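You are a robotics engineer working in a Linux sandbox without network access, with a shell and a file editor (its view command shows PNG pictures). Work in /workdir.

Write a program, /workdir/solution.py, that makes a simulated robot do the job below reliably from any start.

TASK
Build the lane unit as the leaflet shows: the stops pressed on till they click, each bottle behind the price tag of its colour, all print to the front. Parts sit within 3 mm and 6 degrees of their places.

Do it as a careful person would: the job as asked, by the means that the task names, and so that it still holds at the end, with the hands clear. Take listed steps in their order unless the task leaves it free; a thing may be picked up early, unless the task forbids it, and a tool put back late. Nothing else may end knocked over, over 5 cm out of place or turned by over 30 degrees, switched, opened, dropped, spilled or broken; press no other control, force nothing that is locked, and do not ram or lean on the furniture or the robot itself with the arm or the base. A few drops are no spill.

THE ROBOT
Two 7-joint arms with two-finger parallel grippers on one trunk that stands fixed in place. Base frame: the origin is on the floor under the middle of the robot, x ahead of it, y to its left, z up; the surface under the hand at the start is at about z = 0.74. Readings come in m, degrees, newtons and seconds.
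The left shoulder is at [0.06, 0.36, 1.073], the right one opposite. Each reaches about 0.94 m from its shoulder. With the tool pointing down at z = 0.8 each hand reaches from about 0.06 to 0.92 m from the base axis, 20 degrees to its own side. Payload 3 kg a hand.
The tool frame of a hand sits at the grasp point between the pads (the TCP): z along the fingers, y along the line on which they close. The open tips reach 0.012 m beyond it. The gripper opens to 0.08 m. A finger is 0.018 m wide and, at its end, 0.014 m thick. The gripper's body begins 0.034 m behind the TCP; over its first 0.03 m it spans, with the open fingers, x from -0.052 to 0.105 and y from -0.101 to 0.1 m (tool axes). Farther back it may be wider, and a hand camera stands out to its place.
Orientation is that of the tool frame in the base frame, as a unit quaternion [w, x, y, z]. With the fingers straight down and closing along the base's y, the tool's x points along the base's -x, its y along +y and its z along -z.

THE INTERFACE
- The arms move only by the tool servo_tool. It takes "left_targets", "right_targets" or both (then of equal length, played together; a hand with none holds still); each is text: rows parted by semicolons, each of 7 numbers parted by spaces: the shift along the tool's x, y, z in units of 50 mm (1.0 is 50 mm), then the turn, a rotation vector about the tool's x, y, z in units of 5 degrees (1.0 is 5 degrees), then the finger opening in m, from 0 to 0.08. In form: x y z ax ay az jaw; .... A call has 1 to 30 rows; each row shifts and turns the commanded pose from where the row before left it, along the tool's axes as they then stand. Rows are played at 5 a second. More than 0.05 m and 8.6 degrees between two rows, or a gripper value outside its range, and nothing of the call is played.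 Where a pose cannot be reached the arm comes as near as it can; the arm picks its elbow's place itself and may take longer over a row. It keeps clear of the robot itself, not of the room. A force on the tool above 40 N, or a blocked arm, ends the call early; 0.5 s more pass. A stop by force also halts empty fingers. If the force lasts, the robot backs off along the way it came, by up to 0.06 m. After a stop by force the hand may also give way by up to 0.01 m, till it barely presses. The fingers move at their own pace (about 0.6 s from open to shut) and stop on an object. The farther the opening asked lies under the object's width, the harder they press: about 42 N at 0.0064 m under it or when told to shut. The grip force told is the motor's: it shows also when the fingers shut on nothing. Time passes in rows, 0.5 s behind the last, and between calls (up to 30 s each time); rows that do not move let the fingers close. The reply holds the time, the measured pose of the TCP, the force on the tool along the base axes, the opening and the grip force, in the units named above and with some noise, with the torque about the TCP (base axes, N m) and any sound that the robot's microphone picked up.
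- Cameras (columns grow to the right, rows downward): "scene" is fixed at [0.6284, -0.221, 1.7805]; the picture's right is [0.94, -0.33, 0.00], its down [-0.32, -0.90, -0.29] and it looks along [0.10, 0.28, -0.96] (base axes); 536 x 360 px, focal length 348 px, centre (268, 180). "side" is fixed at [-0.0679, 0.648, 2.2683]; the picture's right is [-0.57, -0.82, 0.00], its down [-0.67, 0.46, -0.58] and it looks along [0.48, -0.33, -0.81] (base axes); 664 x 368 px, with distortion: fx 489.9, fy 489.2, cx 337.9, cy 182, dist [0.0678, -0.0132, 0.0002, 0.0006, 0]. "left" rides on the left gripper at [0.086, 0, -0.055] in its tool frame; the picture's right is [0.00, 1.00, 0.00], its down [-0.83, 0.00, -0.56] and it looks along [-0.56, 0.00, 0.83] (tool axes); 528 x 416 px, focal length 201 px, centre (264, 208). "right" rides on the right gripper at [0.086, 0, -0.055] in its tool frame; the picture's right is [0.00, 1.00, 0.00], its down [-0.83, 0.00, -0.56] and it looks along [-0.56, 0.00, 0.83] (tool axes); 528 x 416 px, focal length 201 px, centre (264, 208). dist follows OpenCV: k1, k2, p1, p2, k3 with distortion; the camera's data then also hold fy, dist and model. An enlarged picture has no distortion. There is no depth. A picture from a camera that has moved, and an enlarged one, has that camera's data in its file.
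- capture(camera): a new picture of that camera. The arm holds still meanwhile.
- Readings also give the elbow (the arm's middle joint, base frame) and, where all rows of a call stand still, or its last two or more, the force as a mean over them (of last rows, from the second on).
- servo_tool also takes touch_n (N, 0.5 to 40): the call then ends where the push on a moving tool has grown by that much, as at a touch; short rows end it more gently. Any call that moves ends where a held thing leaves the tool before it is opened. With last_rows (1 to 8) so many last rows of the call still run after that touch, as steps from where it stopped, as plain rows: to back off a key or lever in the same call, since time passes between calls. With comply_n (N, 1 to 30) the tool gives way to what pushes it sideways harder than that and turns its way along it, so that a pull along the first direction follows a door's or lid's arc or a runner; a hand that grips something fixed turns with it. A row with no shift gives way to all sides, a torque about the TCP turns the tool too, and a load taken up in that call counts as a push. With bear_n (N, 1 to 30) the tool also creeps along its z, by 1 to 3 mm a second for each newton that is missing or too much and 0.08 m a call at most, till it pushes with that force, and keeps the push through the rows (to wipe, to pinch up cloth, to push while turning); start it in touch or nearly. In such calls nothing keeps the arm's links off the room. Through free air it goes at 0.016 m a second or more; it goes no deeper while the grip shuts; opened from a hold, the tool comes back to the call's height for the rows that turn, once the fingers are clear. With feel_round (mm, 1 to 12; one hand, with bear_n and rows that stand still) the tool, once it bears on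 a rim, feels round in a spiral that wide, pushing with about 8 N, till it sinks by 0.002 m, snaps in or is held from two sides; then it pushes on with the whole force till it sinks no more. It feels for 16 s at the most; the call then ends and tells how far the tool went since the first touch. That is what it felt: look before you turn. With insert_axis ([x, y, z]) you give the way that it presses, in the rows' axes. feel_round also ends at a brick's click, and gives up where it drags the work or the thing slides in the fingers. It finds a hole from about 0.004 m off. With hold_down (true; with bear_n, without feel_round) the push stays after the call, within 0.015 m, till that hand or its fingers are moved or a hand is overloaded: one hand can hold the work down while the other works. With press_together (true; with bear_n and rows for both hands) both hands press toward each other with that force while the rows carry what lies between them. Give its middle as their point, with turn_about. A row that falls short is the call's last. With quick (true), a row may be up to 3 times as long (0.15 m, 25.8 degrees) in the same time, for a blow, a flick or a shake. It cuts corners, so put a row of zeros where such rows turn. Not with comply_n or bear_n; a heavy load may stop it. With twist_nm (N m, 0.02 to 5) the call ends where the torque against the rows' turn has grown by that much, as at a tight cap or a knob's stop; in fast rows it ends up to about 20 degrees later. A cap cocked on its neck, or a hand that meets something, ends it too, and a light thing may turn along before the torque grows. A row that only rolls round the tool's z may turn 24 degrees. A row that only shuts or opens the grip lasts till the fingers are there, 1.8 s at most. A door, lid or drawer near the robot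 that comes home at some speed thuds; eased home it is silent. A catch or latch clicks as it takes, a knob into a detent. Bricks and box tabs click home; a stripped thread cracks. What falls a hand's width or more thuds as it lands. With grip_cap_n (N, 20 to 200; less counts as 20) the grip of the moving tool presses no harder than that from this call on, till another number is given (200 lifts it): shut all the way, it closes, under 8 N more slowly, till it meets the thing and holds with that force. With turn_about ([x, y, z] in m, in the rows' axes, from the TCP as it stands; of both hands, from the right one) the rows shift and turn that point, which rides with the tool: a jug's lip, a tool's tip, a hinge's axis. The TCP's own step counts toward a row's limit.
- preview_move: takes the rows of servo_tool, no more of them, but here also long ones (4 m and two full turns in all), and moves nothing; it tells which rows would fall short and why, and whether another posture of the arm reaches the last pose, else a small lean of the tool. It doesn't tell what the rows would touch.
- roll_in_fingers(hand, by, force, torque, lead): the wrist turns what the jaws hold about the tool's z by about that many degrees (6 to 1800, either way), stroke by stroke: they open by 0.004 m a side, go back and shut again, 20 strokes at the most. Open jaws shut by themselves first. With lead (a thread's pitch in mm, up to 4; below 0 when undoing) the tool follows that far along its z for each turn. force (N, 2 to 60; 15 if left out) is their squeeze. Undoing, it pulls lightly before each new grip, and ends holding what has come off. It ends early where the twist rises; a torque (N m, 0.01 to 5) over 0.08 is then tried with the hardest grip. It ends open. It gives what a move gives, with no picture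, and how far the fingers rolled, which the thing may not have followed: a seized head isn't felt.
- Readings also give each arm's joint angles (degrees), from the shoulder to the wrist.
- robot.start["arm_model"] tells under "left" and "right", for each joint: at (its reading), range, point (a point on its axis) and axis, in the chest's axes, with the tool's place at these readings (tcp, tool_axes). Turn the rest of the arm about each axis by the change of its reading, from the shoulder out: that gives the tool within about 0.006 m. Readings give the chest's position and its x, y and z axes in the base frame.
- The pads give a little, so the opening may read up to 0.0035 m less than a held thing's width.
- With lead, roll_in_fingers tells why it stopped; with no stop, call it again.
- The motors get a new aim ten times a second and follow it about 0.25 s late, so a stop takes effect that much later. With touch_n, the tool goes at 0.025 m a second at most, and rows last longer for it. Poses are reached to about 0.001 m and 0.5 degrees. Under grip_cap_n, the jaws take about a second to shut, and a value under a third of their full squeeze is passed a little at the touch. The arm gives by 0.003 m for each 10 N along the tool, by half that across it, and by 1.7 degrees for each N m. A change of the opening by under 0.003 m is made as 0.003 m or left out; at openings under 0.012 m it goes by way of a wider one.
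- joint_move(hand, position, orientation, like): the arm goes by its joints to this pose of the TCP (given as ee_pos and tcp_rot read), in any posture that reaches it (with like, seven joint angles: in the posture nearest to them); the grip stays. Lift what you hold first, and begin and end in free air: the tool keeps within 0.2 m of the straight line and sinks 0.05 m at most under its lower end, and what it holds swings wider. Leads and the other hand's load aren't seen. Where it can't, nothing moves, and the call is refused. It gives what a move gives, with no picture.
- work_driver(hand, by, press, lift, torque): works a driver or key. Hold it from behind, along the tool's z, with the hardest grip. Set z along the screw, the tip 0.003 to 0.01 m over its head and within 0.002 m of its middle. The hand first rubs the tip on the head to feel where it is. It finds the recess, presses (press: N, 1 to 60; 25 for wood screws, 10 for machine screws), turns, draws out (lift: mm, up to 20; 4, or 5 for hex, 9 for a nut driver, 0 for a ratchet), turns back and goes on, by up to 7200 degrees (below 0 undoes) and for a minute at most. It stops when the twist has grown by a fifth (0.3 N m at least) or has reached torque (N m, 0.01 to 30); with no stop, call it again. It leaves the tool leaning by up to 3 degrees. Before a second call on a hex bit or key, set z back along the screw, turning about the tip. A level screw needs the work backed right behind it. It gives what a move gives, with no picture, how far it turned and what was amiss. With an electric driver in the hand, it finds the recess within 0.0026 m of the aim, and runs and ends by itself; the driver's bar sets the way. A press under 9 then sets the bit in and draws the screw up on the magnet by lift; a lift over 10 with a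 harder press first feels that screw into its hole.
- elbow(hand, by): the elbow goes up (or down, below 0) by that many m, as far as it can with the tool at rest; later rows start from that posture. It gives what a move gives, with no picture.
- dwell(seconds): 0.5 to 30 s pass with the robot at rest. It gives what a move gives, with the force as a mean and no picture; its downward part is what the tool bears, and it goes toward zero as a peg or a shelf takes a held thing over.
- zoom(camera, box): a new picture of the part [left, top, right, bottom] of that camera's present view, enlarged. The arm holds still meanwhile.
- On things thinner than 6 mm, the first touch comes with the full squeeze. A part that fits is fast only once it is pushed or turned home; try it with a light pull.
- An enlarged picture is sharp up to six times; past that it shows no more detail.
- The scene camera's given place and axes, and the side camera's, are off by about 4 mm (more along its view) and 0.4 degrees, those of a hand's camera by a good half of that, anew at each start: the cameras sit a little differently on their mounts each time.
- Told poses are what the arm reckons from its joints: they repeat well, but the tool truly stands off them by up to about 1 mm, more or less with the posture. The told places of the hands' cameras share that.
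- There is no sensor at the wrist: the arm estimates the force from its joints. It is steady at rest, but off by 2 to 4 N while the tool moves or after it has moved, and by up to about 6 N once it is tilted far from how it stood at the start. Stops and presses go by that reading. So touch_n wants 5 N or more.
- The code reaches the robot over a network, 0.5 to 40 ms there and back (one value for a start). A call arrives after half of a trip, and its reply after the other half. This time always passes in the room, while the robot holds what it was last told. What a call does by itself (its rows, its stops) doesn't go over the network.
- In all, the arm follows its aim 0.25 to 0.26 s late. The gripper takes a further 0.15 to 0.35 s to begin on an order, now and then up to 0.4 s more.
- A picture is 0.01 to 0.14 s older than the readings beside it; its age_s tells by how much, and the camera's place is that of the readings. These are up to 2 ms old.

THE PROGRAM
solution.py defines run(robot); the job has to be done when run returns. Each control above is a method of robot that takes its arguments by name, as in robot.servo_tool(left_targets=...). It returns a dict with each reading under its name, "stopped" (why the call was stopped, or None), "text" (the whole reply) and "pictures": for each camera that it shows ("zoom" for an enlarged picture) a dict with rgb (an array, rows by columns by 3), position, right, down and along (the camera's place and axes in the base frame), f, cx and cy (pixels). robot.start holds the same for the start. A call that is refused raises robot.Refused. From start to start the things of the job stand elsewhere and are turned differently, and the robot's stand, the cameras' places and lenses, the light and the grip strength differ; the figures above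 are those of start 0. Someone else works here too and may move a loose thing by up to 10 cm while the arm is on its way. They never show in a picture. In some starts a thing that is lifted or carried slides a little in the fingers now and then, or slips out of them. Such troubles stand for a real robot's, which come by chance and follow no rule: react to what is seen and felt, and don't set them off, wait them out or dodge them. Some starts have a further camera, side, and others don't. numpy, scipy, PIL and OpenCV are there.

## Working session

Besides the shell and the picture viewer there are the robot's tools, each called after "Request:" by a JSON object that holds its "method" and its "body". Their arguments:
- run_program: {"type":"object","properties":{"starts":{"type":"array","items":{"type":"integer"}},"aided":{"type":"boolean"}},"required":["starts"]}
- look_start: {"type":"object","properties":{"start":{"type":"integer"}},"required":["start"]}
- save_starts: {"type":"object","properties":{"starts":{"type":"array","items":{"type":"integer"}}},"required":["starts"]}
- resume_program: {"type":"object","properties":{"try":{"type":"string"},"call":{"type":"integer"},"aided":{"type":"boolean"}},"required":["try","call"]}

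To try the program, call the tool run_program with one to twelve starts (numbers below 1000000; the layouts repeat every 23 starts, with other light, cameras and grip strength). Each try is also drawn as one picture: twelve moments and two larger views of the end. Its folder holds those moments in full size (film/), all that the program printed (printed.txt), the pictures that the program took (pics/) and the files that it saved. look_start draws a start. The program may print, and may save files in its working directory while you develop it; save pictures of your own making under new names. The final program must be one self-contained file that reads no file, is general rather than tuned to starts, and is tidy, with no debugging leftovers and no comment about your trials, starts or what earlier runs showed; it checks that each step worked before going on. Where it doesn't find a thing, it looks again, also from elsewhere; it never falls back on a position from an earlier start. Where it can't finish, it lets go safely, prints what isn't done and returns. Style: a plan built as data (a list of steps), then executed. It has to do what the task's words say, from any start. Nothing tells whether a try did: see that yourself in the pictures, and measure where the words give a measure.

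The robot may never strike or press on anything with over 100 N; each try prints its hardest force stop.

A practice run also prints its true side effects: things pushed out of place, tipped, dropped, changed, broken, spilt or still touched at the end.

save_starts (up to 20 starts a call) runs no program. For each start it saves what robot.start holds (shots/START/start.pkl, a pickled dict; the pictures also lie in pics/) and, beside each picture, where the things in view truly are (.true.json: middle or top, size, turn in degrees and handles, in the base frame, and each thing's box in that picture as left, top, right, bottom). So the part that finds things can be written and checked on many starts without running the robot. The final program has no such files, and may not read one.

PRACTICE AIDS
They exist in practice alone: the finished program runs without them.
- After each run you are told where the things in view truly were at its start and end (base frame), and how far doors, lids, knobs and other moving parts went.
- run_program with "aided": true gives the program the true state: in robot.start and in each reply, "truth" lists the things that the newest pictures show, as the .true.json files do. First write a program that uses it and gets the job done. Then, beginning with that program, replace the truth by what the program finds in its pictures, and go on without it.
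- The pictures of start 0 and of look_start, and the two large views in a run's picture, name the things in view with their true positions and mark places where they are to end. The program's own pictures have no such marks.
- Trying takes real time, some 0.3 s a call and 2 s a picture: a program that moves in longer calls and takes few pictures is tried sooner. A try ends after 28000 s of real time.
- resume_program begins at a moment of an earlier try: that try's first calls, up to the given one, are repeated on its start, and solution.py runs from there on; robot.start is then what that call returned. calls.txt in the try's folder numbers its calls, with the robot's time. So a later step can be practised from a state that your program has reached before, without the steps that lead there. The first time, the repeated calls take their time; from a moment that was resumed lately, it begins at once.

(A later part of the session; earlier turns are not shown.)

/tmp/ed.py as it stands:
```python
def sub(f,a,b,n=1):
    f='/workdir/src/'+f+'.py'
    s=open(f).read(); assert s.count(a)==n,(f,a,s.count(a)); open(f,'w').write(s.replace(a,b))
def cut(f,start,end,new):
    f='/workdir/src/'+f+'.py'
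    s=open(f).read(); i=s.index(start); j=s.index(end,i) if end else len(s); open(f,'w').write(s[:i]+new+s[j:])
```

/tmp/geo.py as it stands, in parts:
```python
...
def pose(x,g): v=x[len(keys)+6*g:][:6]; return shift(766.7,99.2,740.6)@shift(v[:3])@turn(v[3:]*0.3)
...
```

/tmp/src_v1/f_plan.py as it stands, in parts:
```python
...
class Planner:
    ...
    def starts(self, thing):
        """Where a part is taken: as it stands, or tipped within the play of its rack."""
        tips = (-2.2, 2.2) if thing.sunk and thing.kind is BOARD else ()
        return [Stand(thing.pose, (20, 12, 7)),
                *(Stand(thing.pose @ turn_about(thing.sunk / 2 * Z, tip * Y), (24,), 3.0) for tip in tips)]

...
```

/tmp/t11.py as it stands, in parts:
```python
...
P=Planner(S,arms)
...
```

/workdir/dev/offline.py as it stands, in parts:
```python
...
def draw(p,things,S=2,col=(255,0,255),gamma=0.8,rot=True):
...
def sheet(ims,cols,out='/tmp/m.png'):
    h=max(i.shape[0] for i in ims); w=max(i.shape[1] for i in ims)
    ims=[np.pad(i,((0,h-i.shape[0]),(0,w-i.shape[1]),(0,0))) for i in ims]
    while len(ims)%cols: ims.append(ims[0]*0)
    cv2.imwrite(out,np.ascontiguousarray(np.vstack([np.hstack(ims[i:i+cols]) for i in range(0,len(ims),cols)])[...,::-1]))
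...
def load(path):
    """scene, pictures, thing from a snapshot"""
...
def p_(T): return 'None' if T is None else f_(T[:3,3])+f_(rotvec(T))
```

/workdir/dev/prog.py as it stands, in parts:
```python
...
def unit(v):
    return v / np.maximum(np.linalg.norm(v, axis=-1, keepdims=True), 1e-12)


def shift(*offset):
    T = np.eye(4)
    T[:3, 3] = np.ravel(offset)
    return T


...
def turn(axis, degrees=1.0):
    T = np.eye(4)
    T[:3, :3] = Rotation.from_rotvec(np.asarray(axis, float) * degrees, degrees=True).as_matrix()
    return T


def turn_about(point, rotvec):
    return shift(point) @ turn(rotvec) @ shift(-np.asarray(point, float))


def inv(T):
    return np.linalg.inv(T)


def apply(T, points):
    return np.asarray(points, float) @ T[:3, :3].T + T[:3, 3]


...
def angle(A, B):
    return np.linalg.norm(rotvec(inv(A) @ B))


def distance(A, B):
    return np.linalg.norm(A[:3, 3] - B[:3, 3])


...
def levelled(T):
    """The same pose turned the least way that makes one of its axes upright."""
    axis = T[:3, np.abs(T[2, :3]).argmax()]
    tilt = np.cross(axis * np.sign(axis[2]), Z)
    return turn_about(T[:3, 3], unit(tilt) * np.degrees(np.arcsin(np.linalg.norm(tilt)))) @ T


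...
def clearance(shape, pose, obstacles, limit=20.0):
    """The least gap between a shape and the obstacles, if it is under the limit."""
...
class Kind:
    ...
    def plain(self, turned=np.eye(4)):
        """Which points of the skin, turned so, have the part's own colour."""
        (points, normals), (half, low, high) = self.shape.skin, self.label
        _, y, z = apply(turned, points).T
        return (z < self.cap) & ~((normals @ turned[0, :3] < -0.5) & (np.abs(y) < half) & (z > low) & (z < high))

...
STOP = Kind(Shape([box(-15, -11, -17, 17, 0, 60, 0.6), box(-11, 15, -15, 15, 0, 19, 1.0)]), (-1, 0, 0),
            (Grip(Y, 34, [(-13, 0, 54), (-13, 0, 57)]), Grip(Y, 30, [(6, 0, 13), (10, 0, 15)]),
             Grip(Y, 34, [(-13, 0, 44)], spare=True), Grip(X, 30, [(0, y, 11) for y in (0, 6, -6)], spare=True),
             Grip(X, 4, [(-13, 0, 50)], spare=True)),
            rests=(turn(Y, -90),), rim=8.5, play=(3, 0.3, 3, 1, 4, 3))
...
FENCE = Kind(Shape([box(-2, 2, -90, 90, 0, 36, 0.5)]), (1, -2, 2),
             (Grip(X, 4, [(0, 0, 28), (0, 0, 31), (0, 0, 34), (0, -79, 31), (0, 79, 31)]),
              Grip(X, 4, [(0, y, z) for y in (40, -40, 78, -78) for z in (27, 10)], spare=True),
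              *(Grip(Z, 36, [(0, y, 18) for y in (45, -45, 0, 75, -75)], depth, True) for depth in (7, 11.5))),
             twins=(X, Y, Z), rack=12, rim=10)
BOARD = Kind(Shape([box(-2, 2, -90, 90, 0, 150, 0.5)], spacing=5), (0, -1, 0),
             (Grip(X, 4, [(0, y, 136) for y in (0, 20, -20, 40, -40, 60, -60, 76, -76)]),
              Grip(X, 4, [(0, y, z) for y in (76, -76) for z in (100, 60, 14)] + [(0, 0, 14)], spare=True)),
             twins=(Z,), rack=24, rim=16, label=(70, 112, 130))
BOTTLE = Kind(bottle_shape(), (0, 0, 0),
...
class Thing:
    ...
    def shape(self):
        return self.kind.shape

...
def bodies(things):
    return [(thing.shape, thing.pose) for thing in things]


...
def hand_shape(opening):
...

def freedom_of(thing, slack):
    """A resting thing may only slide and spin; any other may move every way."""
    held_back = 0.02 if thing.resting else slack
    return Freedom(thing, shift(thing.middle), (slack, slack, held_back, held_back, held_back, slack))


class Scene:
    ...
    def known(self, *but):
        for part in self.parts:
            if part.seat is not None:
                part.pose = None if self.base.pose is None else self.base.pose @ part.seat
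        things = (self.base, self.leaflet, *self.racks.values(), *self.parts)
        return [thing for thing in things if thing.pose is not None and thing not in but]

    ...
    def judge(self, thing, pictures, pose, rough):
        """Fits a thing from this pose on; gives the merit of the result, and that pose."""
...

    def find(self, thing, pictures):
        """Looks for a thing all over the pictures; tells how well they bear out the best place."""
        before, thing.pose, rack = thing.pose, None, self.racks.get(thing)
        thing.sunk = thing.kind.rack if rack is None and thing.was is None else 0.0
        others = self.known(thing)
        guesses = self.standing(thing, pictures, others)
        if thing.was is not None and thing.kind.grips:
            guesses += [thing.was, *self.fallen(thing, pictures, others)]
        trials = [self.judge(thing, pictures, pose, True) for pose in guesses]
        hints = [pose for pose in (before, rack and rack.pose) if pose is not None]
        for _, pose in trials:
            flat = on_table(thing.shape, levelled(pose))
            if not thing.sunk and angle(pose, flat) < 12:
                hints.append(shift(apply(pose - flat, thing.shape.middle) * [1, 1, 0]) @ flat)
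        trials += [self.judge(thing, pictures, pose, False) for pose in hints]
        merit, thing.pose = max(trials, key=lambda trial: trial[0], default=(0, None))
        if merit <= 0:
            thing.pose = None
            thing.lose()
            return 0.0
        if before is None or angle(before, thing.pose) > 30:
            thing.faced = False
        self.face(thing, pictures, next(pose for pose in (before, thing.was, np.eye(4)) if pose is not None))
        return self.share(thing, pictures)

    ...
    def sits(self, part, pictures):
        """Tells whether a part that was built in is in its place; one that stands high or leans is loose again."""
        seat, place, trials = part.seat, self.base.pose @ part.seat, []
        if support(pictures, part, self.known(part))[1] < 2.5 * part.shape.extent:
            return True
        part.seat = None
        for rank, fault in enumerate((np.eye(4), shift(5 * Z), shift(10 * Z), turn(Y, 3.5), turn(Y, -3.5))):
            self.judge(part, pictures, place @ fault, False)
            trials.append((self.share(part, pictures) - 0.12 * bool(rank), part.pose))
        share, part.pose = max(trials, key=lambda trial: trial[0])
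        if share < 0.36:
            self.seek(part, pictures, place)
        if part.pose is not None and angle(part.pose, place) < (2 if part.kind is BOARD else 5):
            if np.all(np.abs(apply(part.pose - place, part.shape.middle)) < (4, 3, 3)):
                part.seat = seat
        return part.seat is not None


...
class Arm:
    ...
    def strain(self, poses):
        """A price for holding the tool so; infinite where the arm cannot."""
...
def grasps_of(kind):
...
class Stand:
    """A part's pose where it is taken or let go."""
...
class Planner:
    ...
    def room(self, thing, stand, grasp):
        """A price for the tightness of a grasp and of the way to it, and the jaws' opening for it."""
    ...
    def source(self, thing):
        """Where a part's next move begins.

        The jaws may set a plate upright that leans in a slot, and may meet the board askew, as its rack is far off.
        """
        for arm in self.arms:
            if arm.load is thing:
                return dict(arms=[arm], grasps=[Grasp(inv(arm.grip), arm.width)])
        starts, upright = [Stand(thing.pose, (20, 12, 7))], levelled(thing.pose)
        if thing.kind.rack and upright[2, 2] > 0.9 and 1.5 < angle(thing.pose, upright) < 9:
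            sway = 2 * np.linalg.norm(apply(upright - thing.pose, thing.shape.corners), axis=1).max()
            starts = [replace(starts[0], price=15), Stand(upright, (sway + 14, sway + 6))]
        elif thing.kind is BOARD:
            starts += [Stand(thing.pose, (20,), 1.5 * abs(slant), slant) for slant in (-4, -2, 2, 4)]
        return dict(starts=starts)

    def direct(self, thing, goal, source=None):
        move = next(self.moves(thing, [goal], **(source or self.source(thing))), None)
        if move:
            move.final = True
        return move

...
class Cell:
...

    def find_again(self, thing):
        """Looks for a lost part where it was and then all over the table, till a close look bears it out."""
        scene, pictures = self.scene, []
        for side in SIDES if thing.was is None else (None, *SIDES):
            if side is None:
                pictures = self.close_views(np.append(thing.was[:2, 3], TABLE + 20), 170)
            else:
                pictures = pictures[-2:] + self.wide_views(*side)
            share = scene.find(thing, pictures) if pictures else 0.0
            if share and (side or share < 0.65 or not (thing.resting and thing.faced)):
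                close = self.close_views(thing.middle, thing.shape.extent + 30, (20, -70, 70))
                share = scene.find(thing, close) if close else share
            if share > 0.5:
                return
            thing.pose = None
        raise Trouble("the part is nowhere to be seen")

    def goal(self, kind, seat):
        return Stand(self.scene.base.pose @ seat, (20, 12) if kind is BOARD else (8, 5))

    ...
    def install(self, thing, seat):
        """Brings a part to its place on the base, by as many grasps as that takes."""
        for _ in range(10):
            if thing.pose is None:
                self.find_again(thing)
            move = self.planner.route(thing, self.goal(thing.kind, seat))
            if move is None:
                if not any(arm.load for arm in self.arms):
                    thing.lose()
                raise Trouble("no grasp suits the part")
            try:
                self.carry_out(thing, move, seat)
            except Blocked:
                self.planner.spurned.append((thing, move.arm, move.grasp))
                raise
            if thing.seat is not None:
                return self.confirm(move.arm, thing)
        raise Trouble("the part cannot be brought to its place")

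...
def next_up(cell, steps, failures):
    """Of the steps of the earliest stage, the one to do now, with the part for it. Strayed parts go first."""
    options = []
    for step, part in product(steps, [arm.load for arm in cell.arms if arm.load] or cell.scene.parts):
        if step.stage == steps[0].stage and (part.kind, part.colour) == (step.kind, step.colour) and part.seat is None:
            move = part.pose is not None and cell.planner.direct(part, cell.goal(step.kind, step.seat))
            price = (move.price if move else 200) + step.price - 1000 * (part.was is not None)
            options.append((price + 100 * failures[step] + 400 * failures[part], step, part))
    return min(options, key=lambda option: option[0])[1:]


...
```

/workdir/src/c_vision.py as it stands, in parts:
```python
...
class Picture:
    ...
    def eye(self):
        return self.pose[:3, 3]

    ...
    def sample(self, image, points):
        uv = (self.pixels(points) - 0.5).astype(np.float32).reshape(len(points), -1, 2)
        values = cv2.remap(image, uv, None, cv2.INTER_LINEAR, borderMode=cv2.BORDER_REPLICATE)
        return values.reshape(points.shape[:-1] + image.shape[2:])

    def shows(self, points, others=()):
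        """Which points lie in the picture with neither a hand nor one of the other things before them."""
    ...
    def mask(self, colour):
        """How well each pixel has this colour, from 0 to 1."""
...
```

```bash
cd /workdir && cat dev/hooks.py dev/build.py dev/resume.py dev/sum dev/lg; cat /tmp/t11.py /tmp/t12.py /tmp/ed.py; cat dev/offline.py
```

```text
# ================= dev hooks
import time as _time, traceback as _tb, pickle as _pk
_LOG=[None]; _T0=_time.time(); _N=[0]; _CELL=[None]
_NAMES={BASE:'base',STOP:'stop',DIVIDER:'divider',TAG:'tag',FENCE:'fence',BOARD:'board',BOTTLE:'bottle',LEAFLET:'leaflet'}
def log(*a):
    if _LOG[0] is None: _LOG[0]=open('log.txt','w')
    print(f'[{_N[0]}]',*a,file=_LOG[0],flush=True)
def _f(v,n=1): return '('+' '.join(f'{x:.{n}f}' for x in np.ravel(v))+')'
def _p(T): return 'None' if T is None else _f(T[:3,3])+_f(rotvec(T))
class _Robot:
    def __init__(s,r): s._r=r; s.start=r.start; s.Refused=r.Refused; s.truth={}
    def __getattr__(s,n):
        def f(**k):
            _N[0]+=1
            r=getattr(s._r,n)(**k)
            if 'truth' in r: s.truth=r['truth']
            if n=='servo_tool':
                h='left' if 'left_targets' in k else 'right'
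                ex=[l for l in r['text'].split('\n') if l and not l.split(':')[0].endswith(('ee_pos','tcp_rot','force','torque','opening','angles','elbow','position','axes','time',"tool's z of"))]
                opt={a:b for a,b in k.items() if not a.endswith('targets') and a!='insert_axis'}
                log('   ',h[0],f"t={r['time']}",k[h+'_targets'].count(';')+1,opt or '',_f(np.array(r[h+'_ee_pos'])*1000),'F',_f(r[h+'_ft_force']),'op',round(r[h+'_opening']*1000,1),' | '.join(x.split('; the commanded')[0].replace('the force on the tool changed by as much as was asked','TOUCH') for x in ex))
            return r
        return f
def _draw(p,things):
    im=np.clip(255*(p.rgb/255)**0.75,0,255).astype(np.uint8); im=cv2.resize(im,None,fx=1.5,fy=1.5,interpolation=cv2.INTER_CUBIC)
    for t in things:
        P,n,T,sp=outline(p,t,t.pose,[o for o in things if o is not t])
        for q,d,l in zip(P,T,sp):
            u=p.pixels(np.array([q-d*l*.2,q+d*l*.2]))*1.5-.5
            cv2.line(im,tuple((u[0]*16).astype(int)),tuple((u[1]*16).astype(int)),(255,0,255),1,cv2.LINE_AA,4)
    return im[::-1,::-1]
def _save(tag,pics):
    ims=[_draw(p,_CELL[0].scene.known()) for p in pics]
    cv2.imwrite(f'o{_N[0]:03d}_{tag}.jpg',np.ascontiguousarray(np.hstack(ims)[...,::-1]),[1,88])
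def _wrap(cls,name,after=None,before=None):
    o=getattr(cls,name)
    def f(self,*a,**k):
        c=before(self,*a,**k) if before else None
        r=o(self,*a,**k)
        if after: after(self,r,c,*a,**k)
        return r
    setattr(cls,name,f)
def _nm(t): return _NAMES[t.kind]+'/'+t.colour
def _scene(S):
    al=[S.base,S.leaflet]+S.parts
    return dict(things=[(t.pose,t.seat,t.sunk,t.faced,t.was) for t in al],top=S.top,racks={al.index(t):r.pose for t,r in S.racks.items()})
def _snap(S,pics):
    return _scene(S)|dict(pics=[dict(n=p.n,pose=p.pose,tool=p.tool,tone=p.table_tone,hands=p.hs) for p in pics])
def _dump(tag,S,pics,thing=None):
    d=_snap(S,pics); d['thing']=None if thing is None else ([S.base,S.leaflet]+S.parts).index(thing)
    _pk.dump(d,open(f's{_N[0]:03d}_{tag}.pkl','wb'))
def _lk(s,r,c,*a): r.n=_N[0]; r.hs=[(round(x.opening),x.pose) for x in (s,s.other)]
_wrap(Arm,'look',_lk)
_wrap(Arm,'calibrate',lambda s,r,c:log('calib',s.name,r,_p(inv(MOUNT)@s.mount)))
_wrap(Cell,'__init__',lambda s,r,c,*a:_CELL.__setitem__(0,s))
def _sup(S,t,pics):
    if t.pose is None: return 'LOST'
    m,l=support(pics,t,S.known(t)); a,b=edge_support(pics,t,S.known(t)); return f'sup {m/max(l,1):.2f} e {a/max(b,1):.2f} len {l/t.shape.extent:.1f}'
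def _tru(t):
    tr=_CELL[0].arms[0].robot.truth
    c=[x for x in (tr.get('things',[]) if isinstance(tr,dict) else tr) if _NAMES[t.kind] in x['name']]
    if not c or t.pose is None: return ''
    x=min(c,key=lambda x:np.linalg.norm(np.array(x['centre'])*1000-t.middle))
    return f"TRUTH d{_f(t.middle-np.array(x['centre'])*1000)} yaw {x.get('yaw')} tilt {x.get('tilt')}"
def _fi(s,r,c,t,p):
    log('find',_nm(t),_sup(s,t,p),_p(t.pose),'' if t.faced else 'UNFACED','' if t.pose is None or t.resting else 'ODD',f'{_time.time()-c:.0f}s',_tru(t) if t.was is not None else '')
    if t.was is not None and p: _save('find',p)
_wrap(Scene,'find',_fi,lambda s,t,p:(_dump('find',s,p,t),_time.time())[1])
_wrap(Scene,'find_leaflet',lambda s,r,c,p:log('leaflet',_p(s.leaflet.pose)))
_wrap(Cell,'look_for',lambda s,r,c,t,p=():_save('survey',p) if len(t)>3 and p else None)
_wrap(Scene,'check',lambda s,r,c,t,p:(log('check',_nm(t),_sup(s,t,p),'moved',_p(None if t.pose is None else inv(c)@t.pose),_tru(t)),_save('check',p)),lambda s,t,p:(_dump('check',s,p,t),t.pose)[1])
_wrap(Scene,'register',lambda s,r,c,p:log('register',bool(r),_sup(s,s.base,p),_p(s.base.pose),[_f(f.change,2) for f in (r or [])[1:]][1:],_tru(s.base)),lambda s,p:_dump('reg',s,p,next((a.load for a in _CELL[0].arms if a.load),None)))
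_wrap(Scene,'in_hand',lambda s,r,c,t,p,f=():(log('in_hand',_nm(t),_sup(s,t,p),'slid',_p(inv(p[0].tool)@t.pose@inv(c)@p[0].tool),'on base',_p(inv(s.base.pose)@t.pose),'' if t.faced else 'UNFACED'),_save('hand',p)),lambda s,t,p,f=():(f or _dump('hand',s,p,t),t.pose)[1])
_wrap(Scene,'sits',lambda s,r,c,t,p:(log('sits',_nm(t),r,c,'->',_sup(s,t,p) if not r else '',_p(None if t.pose is None else inv(s.base.pose)@t.pose),_tru(t)),r or _save('sits',p)),lambda s,t,p:(_dump('sits'+str(s.parts.index(t)),s,p,t),s.known(),_sup(s,t,p))[2])
def _ds(m):
    if m is None: return 'NONE'
    g=m.grasp.pose; q=lambda S:'-' if S is None else f"lean{np.degrees(np.arccos(min(1,-S.tool(g)[2,2]))):.0f} r{m.arm.posture(S.tool(g))[1]:.0f} q{m.arm.posture(S.tool(g))[2]:.0f}"+(f' askew{S.askew}' if S.askew else '')
    return f"{m.arm.name} {m.price:.0f} {_f(g[:3,3],0)} w{m.grasp.width} {q(m.start)} -> {q(m.end)} "+('final' if m.final else f'PASS {_f(m.passed.pose[:3,3],0)} w{m.passed.width}' if m.passed else 'via')
_wrap(Planner,'route',lambda s,r,c,t,g:log('ROUTE',_nm(t),_ds(r),f'{_time.time()-c:.0f}s'),lambda *a:_time.time())
_wrap(Arm,'can_follow',lambda s,r,c,p:r or log('preview refused',s.name,len(p),_p(p[-1])))
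def _fl(s,r,c,*a,**k):
    S=_CELL[0].scene
    if s.load and S.base.pose is not None: log('  felt',r,'part on base',_p(inv(S.base.pose)@s.load.pose),'from',c)
_wrap(Arm,'feel',_fl,lambda s,*a,**k:_p(inv(_CELL[0].scene.base.pose)@s.load.pose) if s.load and _CELL[0].scene.base.pose is not None else None)
_PLAN=[None]
def _state():
    c=_CELL[0]; S=c.scene; al=[S.base,S.leaflet]+S.parts; st=c.arms[0].robot.start
    st={k:st[k] for k in ('arm_model','chest position')}|dict(pictures={a.name:{k:(v if k!='rgb' else np.shape(v)) for k,v in st['pictures'][a.name].items()} for a in c.arms})
    return _scene(S)|dict(start=st,n=_N[0],
      arms=[dict(mount=a.mount,told_mount=a.told_mount,table_tone=a.table_tone,jaw=a.jaw,grip=a.grip,width=a.width,load=a.load and al.index(a.load)) for a in c.arms])
def _restore(c,plan,d):
    S=c.scene; al=[S.base,S.leaflet]+S.parts; S.top=d['top']
    S.racks={al[k]:Thing(al[k].kind.holder,'table',T) for k,T in d['racks'].items()}
    for t,v in zip(al,d['things']):
        t.pose,t.seat,t.sunk,t.faced,t.was=v
        if t.seat is not None: t.seat=next(s.seat for s in plan if np.allclose(s.seat,t.seat))
    for a,v in zip(c.arms,d['arms']):
        a.__dict__.update(v); a.load=a.load and al[a.load]
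    _N[0]=d['n']
_mp=make_plan
def make_plan():
    _PLAN[0]=_mp(); return _PLAN[0]
_do=Cell.install
def _install(cell,thing,seat):
    _pk.dump(_state(),open(f'state{_N[0]:03d}.pkl','wb'))
    log('=====',next(s.name for s in _PLAN[0] if s.seat is seat),f'{_time.time()-_T0:.0f}s')
    try: return _do(cell,thing,seat)
    except Trouble as e:
        log('TROUBLE',e); raise
Cell.install=_install
_STATE=None
_sv=Cell.survey
def _survey(s):
    if _STATE is None: return _sv(s)
    _restore(s,_PLAN[0],_STATE)
Cell.survey=_survey
_run=run
def run(robot):
    r=_Robot(robot)
    if _STATE:
        r.start=dict(r.start)|_STATE['start']
        for v in r.start['pictures'].values(): v['rgb']=np.zeros(v['rgb'],np.uint8)
    try: _run(r)
    except Exception:
        log(_tb.format_exc()); print(_tb.format_exc()[-700:])
    log('END',f'{_time.time()-_T0:.0f}s')
import glob,sys
parts=[open(f).read() for f in sorted(glob.glob('/workdir/src/[a-z]_*.py'))]
src=''.join(parts)
open('/workdir/dev/prog.py','w').write(src)
if len(sys.argv)>1:
    extra=''.join(open(f).read() for f in sys.argv[1:] if f!='final')
    open('/workdir/solution.py','w').write(src+extra)
print(len(src.split('\n')),'lines')
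import sys,base64,subprocess
d=open(sys.argv[1],'rb').read()
open('/tmp/_res.py','w').write(f"import base64\n_STATE=_pk.loads(base64.b64decode({base64.b64encode(d)!r}))\n")
subprocess.run(['python3','/workdir/dev/build.py','/workdir/dev/hooks.py','/tmp/_res.py',*sys.argv[2:]])
#!/bin/bash
# sum PREFIX: troubles and endings of the runs
for d in /workdir/runs/$1*; do
  echo "## $(basename $d) $(tail -1 $d/log.txt) $(grep -o 't=[0-9]*' $d/log.txt | tail -1) :: $(tail -1 $d/printed.txt | cut -c1-150)"
  awk '/=====/{s=$3" "$4" "$5} /TROUBLE|Traceback|Error/{print "   ",s,"|",$0} /feel_round/{n++} END{if(n)print "    feel_round x" n}' $d/log.txt | cut -c1-150
done
#!/bin/bash
# lg RUN [from to]: log without plain moves, or the full log between two calls
d=$(ls -d /workdir/runs/$1* | head -1)
if [ -z "$2" ]; then grep -v '^\[[0-9]*\]     [lr] t=' $d/log.txt | cut -c1-${W:-190}
else awk -v a=$2 -v b=$3 '{n=substr($1,2)+0} n>=a && n<=b' $d/log.txt | sed 's/stopped in row \([0-9]*\) ([a-z]* hand): the force on the tool changed.*as fa[^|]*/TOUCH\1/' | cut -c1-${W:-260}; fi
import sys; sys.path.insert(0,'/workdir/dev')
from plan_test import *
_,arms=scene_of(6)
S,pics,t=load('runs/015_start6/s375_find.pkl'); S.find(t,pics); print(p_(inv(S.base.pose)@t.pose))
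P=Planner(S,arms)
others=S.known(t)
for g in grasps_of(FENCE):
    if g.width==4 and abs(g.pose[2,2]+1)<1e-3 and g.pose[1,3]==0 and g.pose[0,1]>0:
        tool=t.pose@g.pose
        print(f_(g.pose[:3,3]),[round(float(a.strain(tool))) if a.strain(tool)<1e9 else None for a in arms],[(NAMES.get(o.kind,'rack'),round(c,1)) for o in others for c in [clearance(hand_shape(12),tool,bodies([o]),6)] if c<6], [round(clearance(hand_shape(12),shift(b*approach(tool))@tool,[(t.shape,t.pose)],1),1) for b in (12,30,60)])
print(desc(P.route(t,Stand(S.base.pose@shift(-41,0,14),(8,5)))))
import sys; sys.path.insert(0,'/workdir/dev')
from offline import *
import glob
for run,lo in (('015_start1',584),('015_start2',568),('015_start14',586)):
  for f in sorted(glob.glob(f'/workdir/runs/{run}/s*_sits0.pkl')+glob.glob(f'/workdir/runs/{run}/s*_find.pkl')):
    S,pics,t=load(f)
    if t.kind is not BOARD or int(f.split('/')[-1][1:4])<lo or not pics: continue
    t0=time.time(); S.known()
    if 'sits' in f: r=S.sits(t,pics)
    else:
        t.pose=None; t.was=S.base.pose@shift(67.5,0,60); r=round(S.find(t,pics),2)
    print(run,f.split('/')[-1],len(pics),r,p_(None if t.pose is None else inv(S.base.pose)@t.pose),f'{time.time()-t0:.0f}s')
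def sub(f,a,b,n=1):
    f='/workdir/src/'+f+'.py'
    s=open(f).read(); assert s.count(a)==n,(f,a,s.count(a)); open(f,'w').write(s.replace(a,b))
def cut(f,start,end,new):
    f='/workdir/src/'+f+'.py'
    s=open(f).read(); i=s.index(start); j=s.index(end,i) if end else len(s); open(f,'w').write(s[:i]+new+s[j:])
import sys,pickle,time,json; sys.path.insert(0,'/workdir/dev')
from prog import *
import prog
a=np.radians(34.22)
MOUNT=shift(86,0,-55); MOUNT[:3,:3]=np.array([[0,1,0],[-np.cos(a),0,-np.sin(a)],[-np.sin(a),0,np.cos(a)]]).T
def draw(p,things,S=2,col=(255,0,255),gamma=0.8,rot=True):
    im=cv2.resize(np.clip(255*(p.rgb/255)**gamma,0,255).astype(np.uint8),None,fx=S,fy=S,interpolation=cv2.INTER_CUBIC)
    for t in things:
        if t.pose is None: continue
        P,n,T,sp=outline(p,t,t.pose,[o for o in things if o is not t and o.pose is not None])
        if not len(P): continue
        for q,d,l in zip(P,T,sp):
            u=p.pixels(np.array([q-d*l*.25,q+d*l*.25]))*S-.5
            cv2.line(im,tuple((u[0]*16).astype(int)),tuple((u[1]*16).astype(int)),col,1,cv2.LINE_AA,4)
    return im[::-1,::-1] if rot else im
def sheet(ims,cols,out='/tmp/m.png'):
    h=max(i.shape[0] for i in ims); w=max(i.shape[1] for i in ims)
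    ims=[np.pad(i,((0,h-i.shape[0]),(0,w-i.shape[1]),(0,0))) for i in ims]
    while len(ims)%cols: ims.append(ims[0]*0)
    cv2.imwrite(out,np.ascontiguousarray(np.vstack([np.hstack(ims[i:i+cols]) for i in range(0,len(ims),cols)])[...,::-1]))
NAMES={BASE:'base',STOP:'stop',DIVIDER:'divider',TAG:'tag',FENCE:'fence',BOARD:'board',BOTTLE:'bottle',LEAFLET:'leaflet'}
def yaw_of(T): return np.degrees(np.arctan2(-T[0,1],T[1,1]))
def err(t,truth):
    if t.pose is None: return 'NONE'
    c=[x for x in truth if NAMES[t.kind] in x['name']]
    if not c: return f'{t.pose[:3,3].round(0)} yaw {yaw_of(t.pose):.1f}'
    x=min(c,key=lambda x:np.linalg.norm(np.array(x['centre'])*1000-t.middle))
    d=t.middle-np.array(x['centre'])*1000; dy=(yaw_of(t.pose)-x['yaw']-90+180)%360-180
    return f"{d.round(1)} "+(f"dyaw {dy:.1f}" if not x['tilt'] else f"lying up={t.pose[2,2]:.0f}")

import glob as _g
from PIL import Image as _I
def load(path):
    """scene, pictures, thing from a snapshot"""
    d=pickle.load(open(path,'rb')); folder=path.rsplit('/',1)[0]
    S=Scene(); al=[S.base,S.leaflet]+S.parts; S.top=d['top']
    for t,v in zip(al,d['things']): t.pose,t.seat,t.sunk,t.faced,t.was=(*v,None)[:5]
    S.racks={al[k]:Thing(al[k].kind.holder,'table',T) for k,T in d.get('racks',{}).items()}
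    pics=[]
    for p in d['pics']:
        calls=[int(l.split()[0]) for l in open(folder+'/calls.txt') if l.split()[-1] in ('zoom','capture')]
        files=sorted((x for x in _g.glob(folder+'/pics/*.png') if '/000_' not in x),key=lambda x:int(x.rsplit('/',1)[1].split('_')[0]))
        f=files[calls.index(p['n'])-len(calls)]
        j=json.load(open(f[:-4]+'.json')); j['rgb']=np.array(_I.open(f).convert('RGB'))
        q=Picture(j,p['pose'],[(hand_shape(o),T) for o,T in p['hands']],p['tone']); q.tool=p['tool']; pics.append(q)
    return S,pics,None if d['thing'] is None else al[d['thing']]
def f_(v,n=1): return '('+' '.join(f'{x:.{n}f}' for x in np.ravel(v))+')'
def p_(T): return 'None' if T is None else f_(T[:3,3])+f_(rotvec(T))
```

```bash
cd /workdir && python3 dev/build.py && cat dev/plan_test.py && time python3 /tmp/t11.py
```

```text
1808 lines
import sys; sys.path.insert(0,'/workdir/dev')
from offline import *
import glob
class R: pass
def scene_of(i):
    th={}
    for f in glob.glob(f'/workdir/shots/{i}/pics/*.true.json'):
        for t in json.load(open(f))['things']: th[(t['name'],tuple(t['centre']))]=t
    r=R(); r.start=pickle.load(open(f'/workdir/shots/{i}/start.pkl','rb'))
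    S=Scene(); S.top=np.array([[540,-550],[1200,-550],[1200,650],[540,650]],np.float32)
    free=[S.base]+S.parts
    for t in th.values():
        k=[k for k,n in NAMES.items() if n in t['name'] or (n=='base' and 'unit base' in t['name'])]
        if not k: continue
        p=next(p for p in free if p.kind is k[0]); free.remove(p)
        p.sunk=p.kind.rack; p.faced=True
        p.pose=on_table(p.shape,shift(np.array(t['centre'])*1000)@turn(Z,t['yaw']+90)@(turn(Y,-90) if t['tilt'] else np.eye(4))@shift(-p.shape.middle),6*bool(p.sunk))
    by=next((p.pose[1,3]-280 for p in S.parts if p.kind in(BOARD,FENCE) and p.pose is not None),None)
    if S.base.pose is None: S.base.pose=shift(765,by,740)
    by=S.base.pose[1,3]
    for k,xy in ((BOARD,[(868,280)]),(FENCE,[(802,280)]),(DIVIDER,[(665,202+45*j) for j in range(4)]),(TAG,[(745,-360),(745,-285),(745,-210)])):
        for p,(x,y) in zip([p for p in S.parts if p.kind is k],xy): p.pose,p.sunk,p.faced=shift(x,by+y,746),k.rack,True
    S.note_racks()
    arms=[Arm(r,'left'),Arm(r,'right')]; arms[0].other,arms[1].other=arms[::-1]
    return S,arms
SEQ=[(STOP,shift(8.6,y,14)) for y in LANES.values()]+[(DIVIDER,shift(13.2,y,14)) for y in list(SLOTS.values())[::-1]]+[(TAG,shift(-67,y,14)) for y in (56,-56,0)]+[(FENCE,shift(-41,0,14))]+[(BOTTLE,shift(-21,y,14)) for y in (56,-56,0)]+[(BOARD,shift(67.5,0,14))]
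def desc(m):
    if m is None: return 'NONE'
    g=m.grasp.pose; q=lambda S:'-' if S is None else f"lean{np.degrees(np.arccos(min(1,-S.tool(g)[2,2]))):.0f} r{m.arm.posture(S.tool(g))[1]:.0f} q{m.arm.posture(S.tool(g))[2]:.0f}"+(f' askew{S.askew}' if S.askew else '')
    return f"{m.arm.name[0]} {m.price:.0f} {f_(g[:3,3],0)} w{m.grasp.width} {q(m.start)} -> {q(m.end)} "+('final' if m.final else f'PASS {f_(m.passed.pose[:3,3],0)} w{m.passed.width}' if m.passed else 'via')
def play(P,t,seat,verbose):
    out=[]
    for leg in range(4):
        t0=time.time(); m=P.route(t,Stand(P.scene.base.pose@seat,(20,12) if t.kind is BOARD else (8,5)))
        if verbose: print(NAMES[t.kind],desc(m),f'{time.time()-t0:.1f}s')
        out.append('NONE' if not m else f"{m.arm.name[0]}{m.price:.0f}"+('' if m.final else '~' if m.passed else '>'))
        for a in P.arms: a.load=None
        if not m or m.final: break
        t.pose,t.sunk=m.end.pose,0
        if m.passed: o=m.arm.other; o.load,o.grip,o.width=t,inv(m.passed.pose),m.passed.width
        else: t.pose=on_table(t.shape,levelled(t.pose))
    for a in P.arms: a.load=None
    return ''.join(out)
if __name__=='__main__':
  verbose=len(sys.argv)<4
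  for i in map(int,sys.argv[1:]):
    S,arms=scene_of(i); P=Planner(S,arms); print('==',i,S.base.pose[1,3],end=' ' if not verbose else '\n'); T0=time.time()
    for kind,seat in SEQ:
        c=[p for p in S.parts if p.kind is kind and p.seat is None and p.pose is not None]
        if not c: print('?',end=' '); continue
        r=play(P,c[0],seat,verbose)
        if not verbose: print(NAMES[kind][:2]+':'+r,end=' ')
        c[0].seat=seat; c[0].sunk=0
    print(f'{time.time()-T0:.0f}s')
(-41.8 0.5 13.3)(-0.1 5.7 -0.1)
(0.0 0.0 28.0) [None, None] [('base', np.float64(4.5)), ('tag', np.float64(3.3)), ('stop', np.float64(-2.3))] [1, 1, 1]
(0.0 0.0 31.0) [None, None] [('tag', np.float64(3.7)), ('stop', np.float64(-2.0))] [1, 1, 1]
(0.0 0.0 34.0) [None, None] [('tag', np.float64(4.0)), ('stop', np.float64(-2.9))] [1, 1, 1]
NONE
real	0m5.060s
user	0m5.262s
sys	0m0.132s
```

```bash
cd /workdir && cat >> /tmp/t11.py <<'E'
src=P.source(t); print([(p_(s.pose),s.spare) for s in src['starts']])
for st in src['starts']:
  for g in grasps_of(FENCE):
    if g.width==4 and abs(g.pose[2,2]+1)<1e-3 and g.pose[2,3]>26:
        tool=st.tool(g.pose)
        print(f_(g.pose[:3,3]),[round(float(a.strain(tool))) if a.strain(tool)<1e9 else None for a in arms],P.room(t,st,g),[(NAMES.get(o.kind,'rack'),round(float(c),1)) for o in others for c in [clearance(hand_shape(round(4+st.spare[-1])),tool,bodies([o]),6)] if c<6])
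E
python3 /tmp/t11.py
```

```text
(-41.8 0.5 13.3)(-0.1 5.7 -0.1)
(0.0 0.0 28.0) [None, None] [('base', np.float64(4.5)), ('tag', np.float64(3.3)), ('stop', np.float64(-2.3))] [1, 1, 1]
(0.0 0.0 31.0) [None, None] [('tag', np.float64(3.7)), ('stop', np.float64(-2.0))] [1, 1, 1]
(0.0 0.0 34.0) [None, None] [('tag', np.float64(4.0)), ('stop', np.float64(-2.9))] [1, 1, 1]
NONE
[('(722.8 -50.5 752.3)(-0.0 5.8 -0.4)', (20, 12, 7)), ('(722.8 -50.5 752.3)(-0.0 0.0 -0.4)', (np.float64(21.284178663017734), np.float64(13.284178663017734)))]
(0.0 0.0 28.0) [None, None] (inf, 0) [('base', 4.5), ('tag', 3.8), ('stop', -2.3)]
(0.0 0.0 28.0) [None, 2] (inf, 0) [('base', 4.5), ('tag', 3.8), ('stop', -2.3)]
(0.0 0.0 31.0) [None, None] (inf, 0) [('tag', 4.2), ('stop', -1.7)]
(0.0 0.0 31.0) [None, 2] (inf, 0) [('tag', 4.2), ('stop', -1.7)]
(0.0 0.0 34.0) [None, None] (inf, 0) [('tag', 4.5), ('stop', -2.4)]
(0.0 0.0 34.0) [None, 2] (inf, 0) [('tag', 4.5), ('stop', -2.4)]
(0.0 -79.0 31.0) [None, None] (inf, 0) [('tag', 4.0), ('stop', -2.1), ('divider', -5.4)]
(0.0 -79.0 31.0) [None, 1] (inf, 0) [('tag', 4.0), ('stop', -2.1), ('divider', -5.4)]
(0.0 79.0 31.0) [4, None] (inf, 0) [('base', 5.9), ('tag', 4.2), ('stop', -2.3), ('divider', -6.3)]
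(0.0 79.0 31.0) [None, 15] (inf, 0) [('base', 5.9), ('tag', 4.2), ('stop', -2.3), ('divider', -6.3)]
(0.0 40.0 27.0) [10, None] (inf, 0) [('base', 2.3), ('tag', 3.8), ('stop', 5.0), ('stop', -3.4), ('divider', 0.1)]
(0.0 40.0 27.0) [None, 6] (inf, 0) [('base', 2.3), ('tag', 3.8), ('stop', 5.0), ('stop', -3.4), ('divider', 0.1)]
(0.0 -40.0 27.0) [None, None] (inf, 0) [('base', 2.4), ('tag', 3.7), ('stop', 3.9), ('stop', -3.2), ('divider', -1.1)]
(0.0 -40.0 27.0) [None, 1] (inf, 0) [('base', 2.4), ('tag', 3.7), ('stop', 3.9), ('stop', -3.2), ('divider', -1.1)]
(0.0 78.0 27.0) [4, None] (inf, 0) [('base', 2.2), ('tag', 3.8), ('stop', -3.4), ('divider', -4.4)]
(0.0 78.0 27.0) [None, 15] (inf, 0) [('base', 2.2), ('tag', 3.8), ('stop', -3.4), ('divider', -4.4)]
(0.0 -78.0 27.0) [None, None] (inf, 0) [('base', 2.4), ('tag', 3.6), ('stop', -3.2), ('divider', -4.4)]
(0.0 -78.0 27.0) [None, 1] (inf, 0) [('base', 2.4), ('tag', 3.6), ('stop', -3.2), ('divider', -4.4)]
(0.0 0.0 28.0) [10, None] (inf, 0) [('base', 5.3), ('tag', -1.7), ('stop', 0.9)]
(0.0 0.0 28.0) [None, 1] (inf, 0) [('base', 5.3), ('tag', -1.7), ('stop', 0.9)]
(0.0 0.0 31.0) [10, None] (inf, 0) [('tag', -1.7), ('stop', 0.9)]
(0.0 0.0 31.0) [None, 1] (inf, 0) [('tag', -1.7), ('stop', 0.9)]
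(0.0 0.0 34.0) [10, None] (inf, 0) [('tag', -1.5), ('stop', 0.9)]
(0.0 0.0 34.0) [None, 1] (inf, 0) [('tag', -1.5), ('stop', 0.9)]
(0.0 -79.0 31.0) [None, None] (inf, 0) [('tag', -1.7), ('stop', 1.0), ('divider', -5.5)]
(0.0 -79.0 31.0) [None, 1] (inf, 0) [('tag', -1.7), ('stop', 1.0), ('divider', -5.5)]
(0.0 79.0 31.0) [1, None] (inf, 0) [('tag', -1.6), ('stop', 0.8), ('divider', -6.5)]
(0.0 79.0 31.0) [None, 5] (inf, 0) [('tag', -1.6), ('stop', 0.8), ('divider', -6.5)]
(0.0 40.0 27.0) [3, None] (inf, 0) [('base', 4.3), ('tag', -1.7), ('stop', 5.5), ('stop', 0.3), ('divider', 0.0)]
(0.0 40.0 27.0) [None, 1] (inf, 0) [('base', 4.3), ('tag', -1.7), ('stop', 5.5), ('stop', 0.3), ('divider', 0.0)]
(0.0 -40.0 27.0) [None, None] (inf, 0) [('base', 4.4), ('tag', -1.7), ('stop', 4.5), ('stop', 0.4), ('divider', -1.0)]
(0.0 -40.0 27.0) [None, 1] (inf, 0) [('base', 4.4), ('tag', -1.7), ('stop', 4.5), ('stop', 0.4), ('divider', -1.0)]
(0.0 78.0 27.0) [1, None] (inf, 0) [('base', 4.2), ('tag', -1.8), ('stop', 0.3), ('divider', -4.4)]
(0.0 78.0 27.0) [None, 5] (inf, 0) [('base', 4.2), ('tag', -1.8), ('stop', 0.3), ('divider', -4.4)]
(0.0 -78.0 27.0) [None, None] (inf, 0) [('base', 4.4), ('tag', -1.8), ('stop', 0.4), ('divider', -4.5)]
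(0.0 -78.0 27.0) [None, 1] (inf, 0) [('base', 4.4), ('tag', -1.8), ('stop', 0.4), ('divider', -4.5)]
```

```bash
cd /workdir && cp -r src /tmp/src_v3 && cat > /tmp/e1.py <<'E'
import sys; sys.path.insert(0,'/tmp')
from ed import *
sub('b_parts',"twins=(Z,), rack=24","twins=(X, Y, Z), rack=24")
# upright stands: about the foot, or about the middle where room is scarce
cut('f_plan',"            sway = 2 * np.linalg.norm","        elif thing.kind is BOARD:",
'''            starts[0].price = 15
            for price, pivot in ((0, 0 * Z), (8, thing.shape.middle)):
                pose = levelled(thing.pose @ shift(pivot)) @ shift(-pivot)
                sway = 2 * np.linalg.norm(apply(pose - thing.pose, thing.shape.corners), axis=1).max()
                starts.append(Stand(pose, (sway + 14, sway + 4), price))
''')
sub('d_scene','''def freedom_of(thing, slack):''','''def near_places(place):
    """A part's place, and how it may stand there if it is not quite home."""
    return [place @ fault for fault in (np.eye(4), shift(5 * Z), shift(10 * Z), turn(Y, 3.5), turn(Y, -3.5))]


def in_place(part, place):
    return (part.pose is not None and angle(part.pose, place) < (2 if part.kind is BOARD else 5)
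            and np.all(np.abs(apply(part.pose - place, part.shape.middle)) < (4, 3, 3)))


def freedom_of(thing, slack):''')
sub('d_scene','''    def find(self, thing, pictures):
        """Looks for a thing all over the pictures; tells how well they bear out the best place."""''',
'''    def find(self, thing, pictures, hints=()):
        """Looks for a thing at the hints and all over the pictures; tells how well they bear out the best place."""''')
sub('d_scene',"hints = [pose for pose in (before, rack and rack.pose) if pose is not None]","hints = [pose for pose in (*hints, before, rack and rack.pose) if pose is not None]")
sub('d_scene','''        for rank, fault in enumerate((np.eye(4), shift(5 * Z), shift(10 * Z), turn(Y, 3.5), turn(Y, -3.5))):
            self.judge(part, pictures, place @ fault, False)''','''        for rank, pose in enumerate(near_places(place)):
            self.judge(part, pictures, pose, False)''')
cut('d_scene',"        if part.pose is not None and angle(part.pose, place) < (2","        return part.seat is not None",
'''        if in_place(part, place):
            part.seat = seat
''')
sub('g_cell','''    def find_again(self, thing):
        """Looks for a lost part where it was and then all over the table, till a close look bears it out."""
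        scene, pictures = self.scene, []
''','''    def find_again(self, thing, place):
        """Looks for a lost part where it was and then all over the table, till a close look bears it out."""
        scene, pictures = self.scene, []
        hints = near_places(place) if thing.was is not None and distance(thing.was, place) < 120 else []
''')
sub('g_cell',"share = scene.find(thing, pictures) if pictures else 0.0","share = scene.find(thing, pictures, hints) if pictures else 0.0")
sub('g_cell',"share = scene.find(thing, close) if close else share","share = scene.find(thing, close, hints) if close else share")
sub('g_cell','''            if thing.pose is None:
                self.find_again(thing)
''','''            if thing.pose is None:
                self.find_again(thing, self.scene.base.pose @ seat)
                if thing.kind is not STOP and in_place(thing, self.scene.base.pose @ seat):
                    thing.seat = seat
                    return
''')
sub('h_steps','''            move = part.pose is not None and cell.planner.direct(part, cell.goal(step.kind, step.seat))
            price = (move.price if move else 200) + step.price - 1000 * (part.was is not None)
''','''            goal = cell.goal(step.kind, step.seat)
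            move = part.pose is not None and cell.planner.direct(part, goal)
            price = (move.price if move else 200) + step.price
            if part.was is not None:
                price += min(distance(part.was, goal.pose), 120) - 1000
''')
E
python3 /tmp/e1.py && python3 dev/build.py && sed -i 's/r=round(S.find(t,pics),2)/r=round(S.find(t,pics,near_places(S.base.pose@shift(67.5,0,14))),2)/' /tmp/t12.py && sed -i 's/def _fi(s,r,c,t,p):/def _fi(s,r,c,t,p,h=()):/; s/_wrap(Scene,.find.,_fi,lambda s,t,p:/_wrap(Scene,"find",_fi,lambda s,t,p,h=():/' dev/hooks.py && (python3 /tmp/t11.py | head -6 & python3 /tmp/t12.py; wait)
```

```text
1827 lines
(-41.8 0.5 13.3)(-0.1 5.7 -0.1)
(0.0 0.0 28.0) [None, None] [('base', np.float64(4.5)), ('tag', np.float64(3.3)), ('stop', np.float64(-2.3))] [1, 1, 1]
(0.0 0.0 31.0) [None, None] [('tag', np.float64(3.7)), ('stop', np.float64(-2.0))] [1, 1, 1]
(0.0 0.0 34.0) [None, None] [('tag', np.float64(4.0)), ('stop', np.float64(-2.9))] [1, 1, 1]
r 27 (0 0 34) w4 lean0 r650 q-65 -> lean0 r649 q-65 final
[('(722.8 -50.5 752.3)(-0.0 5.8 -0.4)', (20, 12, 7)), ('(722.8 -50.5 752.3)(-0.0 0.0 -0.4)', (np.float64(21.284178663017734), np.float64(11.284178663017734))), ('(724.6 -50.5 752.2)(-0.0 0.0 -0.4)', (np.float64(17.6713852129316), np.float64(7.6713852129316)))]
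015_start1 s584_find.pkl 2 0.65 (67.4 0.5 13.9)(0.2 -2.9 0.1) 3s
015_start1 s584_sits0.pkl 2 False (67.4 0.5 13.9)(0.2 -2.9 0.1) 0s
015_start1 s596_find.pkl 2 0.72 (68.8 2.8 15.0)(0.9 -4.0 0.6) 2s
015_start1 s614_find.pkl 2 0.64 (67.6 0.2 20.3)(0.3 -3.6 -0.7) 3s
015_start1 s619_find.pkl 1 0.75 (68.4 1.2 12.8)(0.2 -3.2 0.1) 1s
015_start1 s622_find.pkl 1 0.74 (68.3 1.3 12.9)(0.2 -3.2 0.1) 1s
015_start1 s625_find.pkl 1 0.82 (67.7 1.8 12.4)(0.1 -2.9 0.4) 1s
015_start1 s642_find.pkl 3 0.82 (60.8 1.4 162.0)(-0.3 176.9 0.1) 3s
015_start1 s657_find.pkl 3 0.74 (68.5 1.2 13.1)(0.1 -3.2 -0.0) 4s
015_start1 s668_find.pkl 3 0.78 (68.9 1.7 12.5)(-0.2 -3.0 -0.2) 4s
015_start1 s674_find.pkl 2 0.67 (68.9 1.1 11.7)(0.2 -2.9 0.2) 3s
015_start1 s679_find.pkl 1 0.6 (68.1 1.0 13.3)(0.8 -3.2 0.0) 1s
015_start1 s684_find.pkl 1 0.46 (67.8 0.3 13.3)(0.3 -3.3 -0.1) 1s
015_start1 s693_find.pkl 3 0.8 (70.2 1.3 25.8)(-0.1 -3.0 -1.8) 4s
015_start1 s702_find.pkl 3 0.66 (68.6 1.7 13.4)(0.1 -3.3 0.1) 5s
015_start1 s711_find.pkl 3 0.7 (68.5 1.5 11.5)(-0.0 -2.8 -0.1) 4s
015_start1 s717_find.pkl 2 0.69 (67.9 1.3 11.8)(0.3 -2.5 0.2) 3s
015_start1 s726_find.pkl 3 0.75 (68.7 1.6 13.1)(0.1 -3.2 -0.0) 5s
015_start1 s796_sits0.pkl 2 True (67.6 -0.3 13.8)(-0.1 -0.0 0.1) 0s
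015_start1 s804_sits0.pkl 2 True (67.7 -0.0 14.1)(0.2 -0.1 0.2) 0s
015_start2 s568_find.pkl 2 0.67 (67.7 -1.2 14.3)(-0.2 2.5 -0.1) 3s
015_start2 s568_sits0.pkl 2 False (67.7 -1.2 14.3)(-0.2 2.5 -0.1) 0s
015_start2 s617_find.pkl 2 0.66 (67.5 -0.1 13.7)(-0.2 -3.0 -0.2) 3s
015_start2 s617_sits0.pkl 2 False (67.5 -0.1 13.7)(-0.2 -3.0 -0.2) 0s
015_start2 s629_find.pkl 2 0.74 (68.9 -0.4 13.2)(0.2 -3.6 -0.2) 3s
015_start2 s648_find.pkl 1 0.0 None 1s
015_start2 s654_find.pkl 3 0.67 (56.7 0.1 162.7)(-2.3 176.5 0.3) 5s
015_start2 s660_find.pkl 4 0.56 (68.9 1.1 12.4)(0.6 -3.5 -0.2) 7s
015_start2 s669_find.pkl 3 0.72 (68.4 -1.0 11.7)(-0.3 -3.3 -0.2) 6s
015_start2 s703_find.pkl 2 0.65 (67.5 -0.3 13.7)(-0.3 -3.0 -0.2) 3s
015_start2 s703_sits0.pkl 2 False (67.5 -0.3 13.7)(-0.3 -3.0 -0.2) 0s
015_start2 s708_find.pkl 1 0.65 (68.5 -1.1 14.0)(-0.6 -3.2 -0.1) 2s
015_start2 s719_find.pkl 1 0.61 (69.5 6.0 16.4)(3.4 -3.9 0.2) 1s
015_start2 s734_find.pkl 3 0.73 (68.2 -1.2 26.9)(-0.3 -3.3 0.1) 4s
015_start2 s740_find.pkl 2 0.65 (67.6 -0.9 10.6)(-0.4 -2.5 -0.3) 3s
015_start2 s749_find.pkl 3 0.77 (68.3 -1.3 12.1)(-0.1 -3.2 -0.2) 5s
015_start2 s799_sits0.pkl 2 True (67.1 -0.6 13.8)(-0.2 0.2 -0.1) 0s
015_start2 s807_sits0.pkl 2 True (67.6 -0.0 14.1)(0.0 -0.1 -0.1) 0s
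015_start14 s586_find.pkl 2 0.68 (67.7 0.2 13.8)(0.3 -3.0 -0.0) 3s
015_start14 s586_sits0.pkl 2 False (67.7 0.2 13.8)(0.3 -3.0 -0.0) 0s
015_start14 s601_find.pkl 3 0.88 (67.7 -1.3 13.7)(-0.2 -3.1 -0.3) 4s
015_start14 s607_find.pkl 2 0.81 (58.1 -1.3 162.4)(0.4 177.6 -0.3) 2s
015_start14 s612_find.pkl 1 0.32 (-43.9 -218.0 0.8)(-0.1 0.1 -23.7) 1s
015_start14 s621_find.pkl 3 0.0 None 1s
015_start14 s627_find.pkl 2 0.87 (74.6 -1.6 161.9)(-0.1 -175.9 -0.4) 2s
015_start14 s636_find.pkl 3 0.84 (67.8 -0.3 13.1)(-0.0 3.1 -0.4) 5s
015_start14 s642_find.pkl 2 0.85 (74.7 -1.9 161.8)(0.2 -175.8 -0.3) 3s
015_start14 s651_find.pkl 3 0.9 (66.9 -0.9 13.5)(-0.0 3.2 -0.1) 5s
015_start14 s659_find.pkl 2 0.79 (66.7 -1.5 12.9)(-0.5 3.4 -0.0) 3s
015_start14 s684_sits0.pkl 2 True (67.2 -0.3 14.0)(-0.1 0.1 0.0) 0s
015_start14 s692_sits0.pkl 2 True (67.5 -0.1 14.0)(-0.0 0.1 0.0) 0s
```

```bash
cd /workdir && cat > /tmp/t13.py <<'E'
import sys; sys.path.insert(0,'/workdir/dev')
from offline import *
ims=[]
for f in ('015_start1/s642','015_start14/s607','015_start14/s627'):
    S,pics,t=load(f'/workdir/runs/{f}_find.pkl'); S.known()
    t.pose=None; t.was=S.base.pose@shift(67.5,0,60); r=round(S.find(t,pics,near_places(S.base.pose@shift(67.5,0,14))),2)
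    print(r,p_(inv(S.base.pose)@t.pose),t.faced)
    ims+=[draw(p,[t],1) for p in pics[:2]]
    kind=t.kind; points, normals = kind.shape.skin; others=S.known(t)
    spots, outward, agreement = apply(t.pose, points), normals @ t.pose[:3, :3].T, 0.0
    for picture in pics:
        facing = np.sum(outward * unit(picture.eye - spots), axis=1)
        seen = picture.shows(spots, others) & (facing > 0.2) & (points[:, 2] > t.sunk)
        agreement += (picture.sample(picture.mask(t.colour), spots) - 0.8) * facing * seen
    turns = [turn_about(kind.shape.middle, 180 * axis) for axis in (0 * Z, *kind.twins)]
    print([round(agreement @ kind.plain(x),1) for x in turns])
sheet(ims,2)
E
python3 /tmp/t13.py
```

```text
0.82 (60.8 1.4 162.0)(-0.3 176.9 0.1) False
[np.float64(61.2), np.float64(61.2), np.float64(59.7), np.float64(50.7)]
0.81 (58.1 -1.3 162.4)(0.4 177.6 -0.3) False
[np.float64(19.1), np.float64(19.1), np.float64(16.1), np.float64(16.5)]
0.87 (74.6 -1.6 161.9)(-0.1 -175.9 -0.4) False
[np.float64(42.8), np.float64(42.8), np.float64(39.9), np.float64(38.7)]
```

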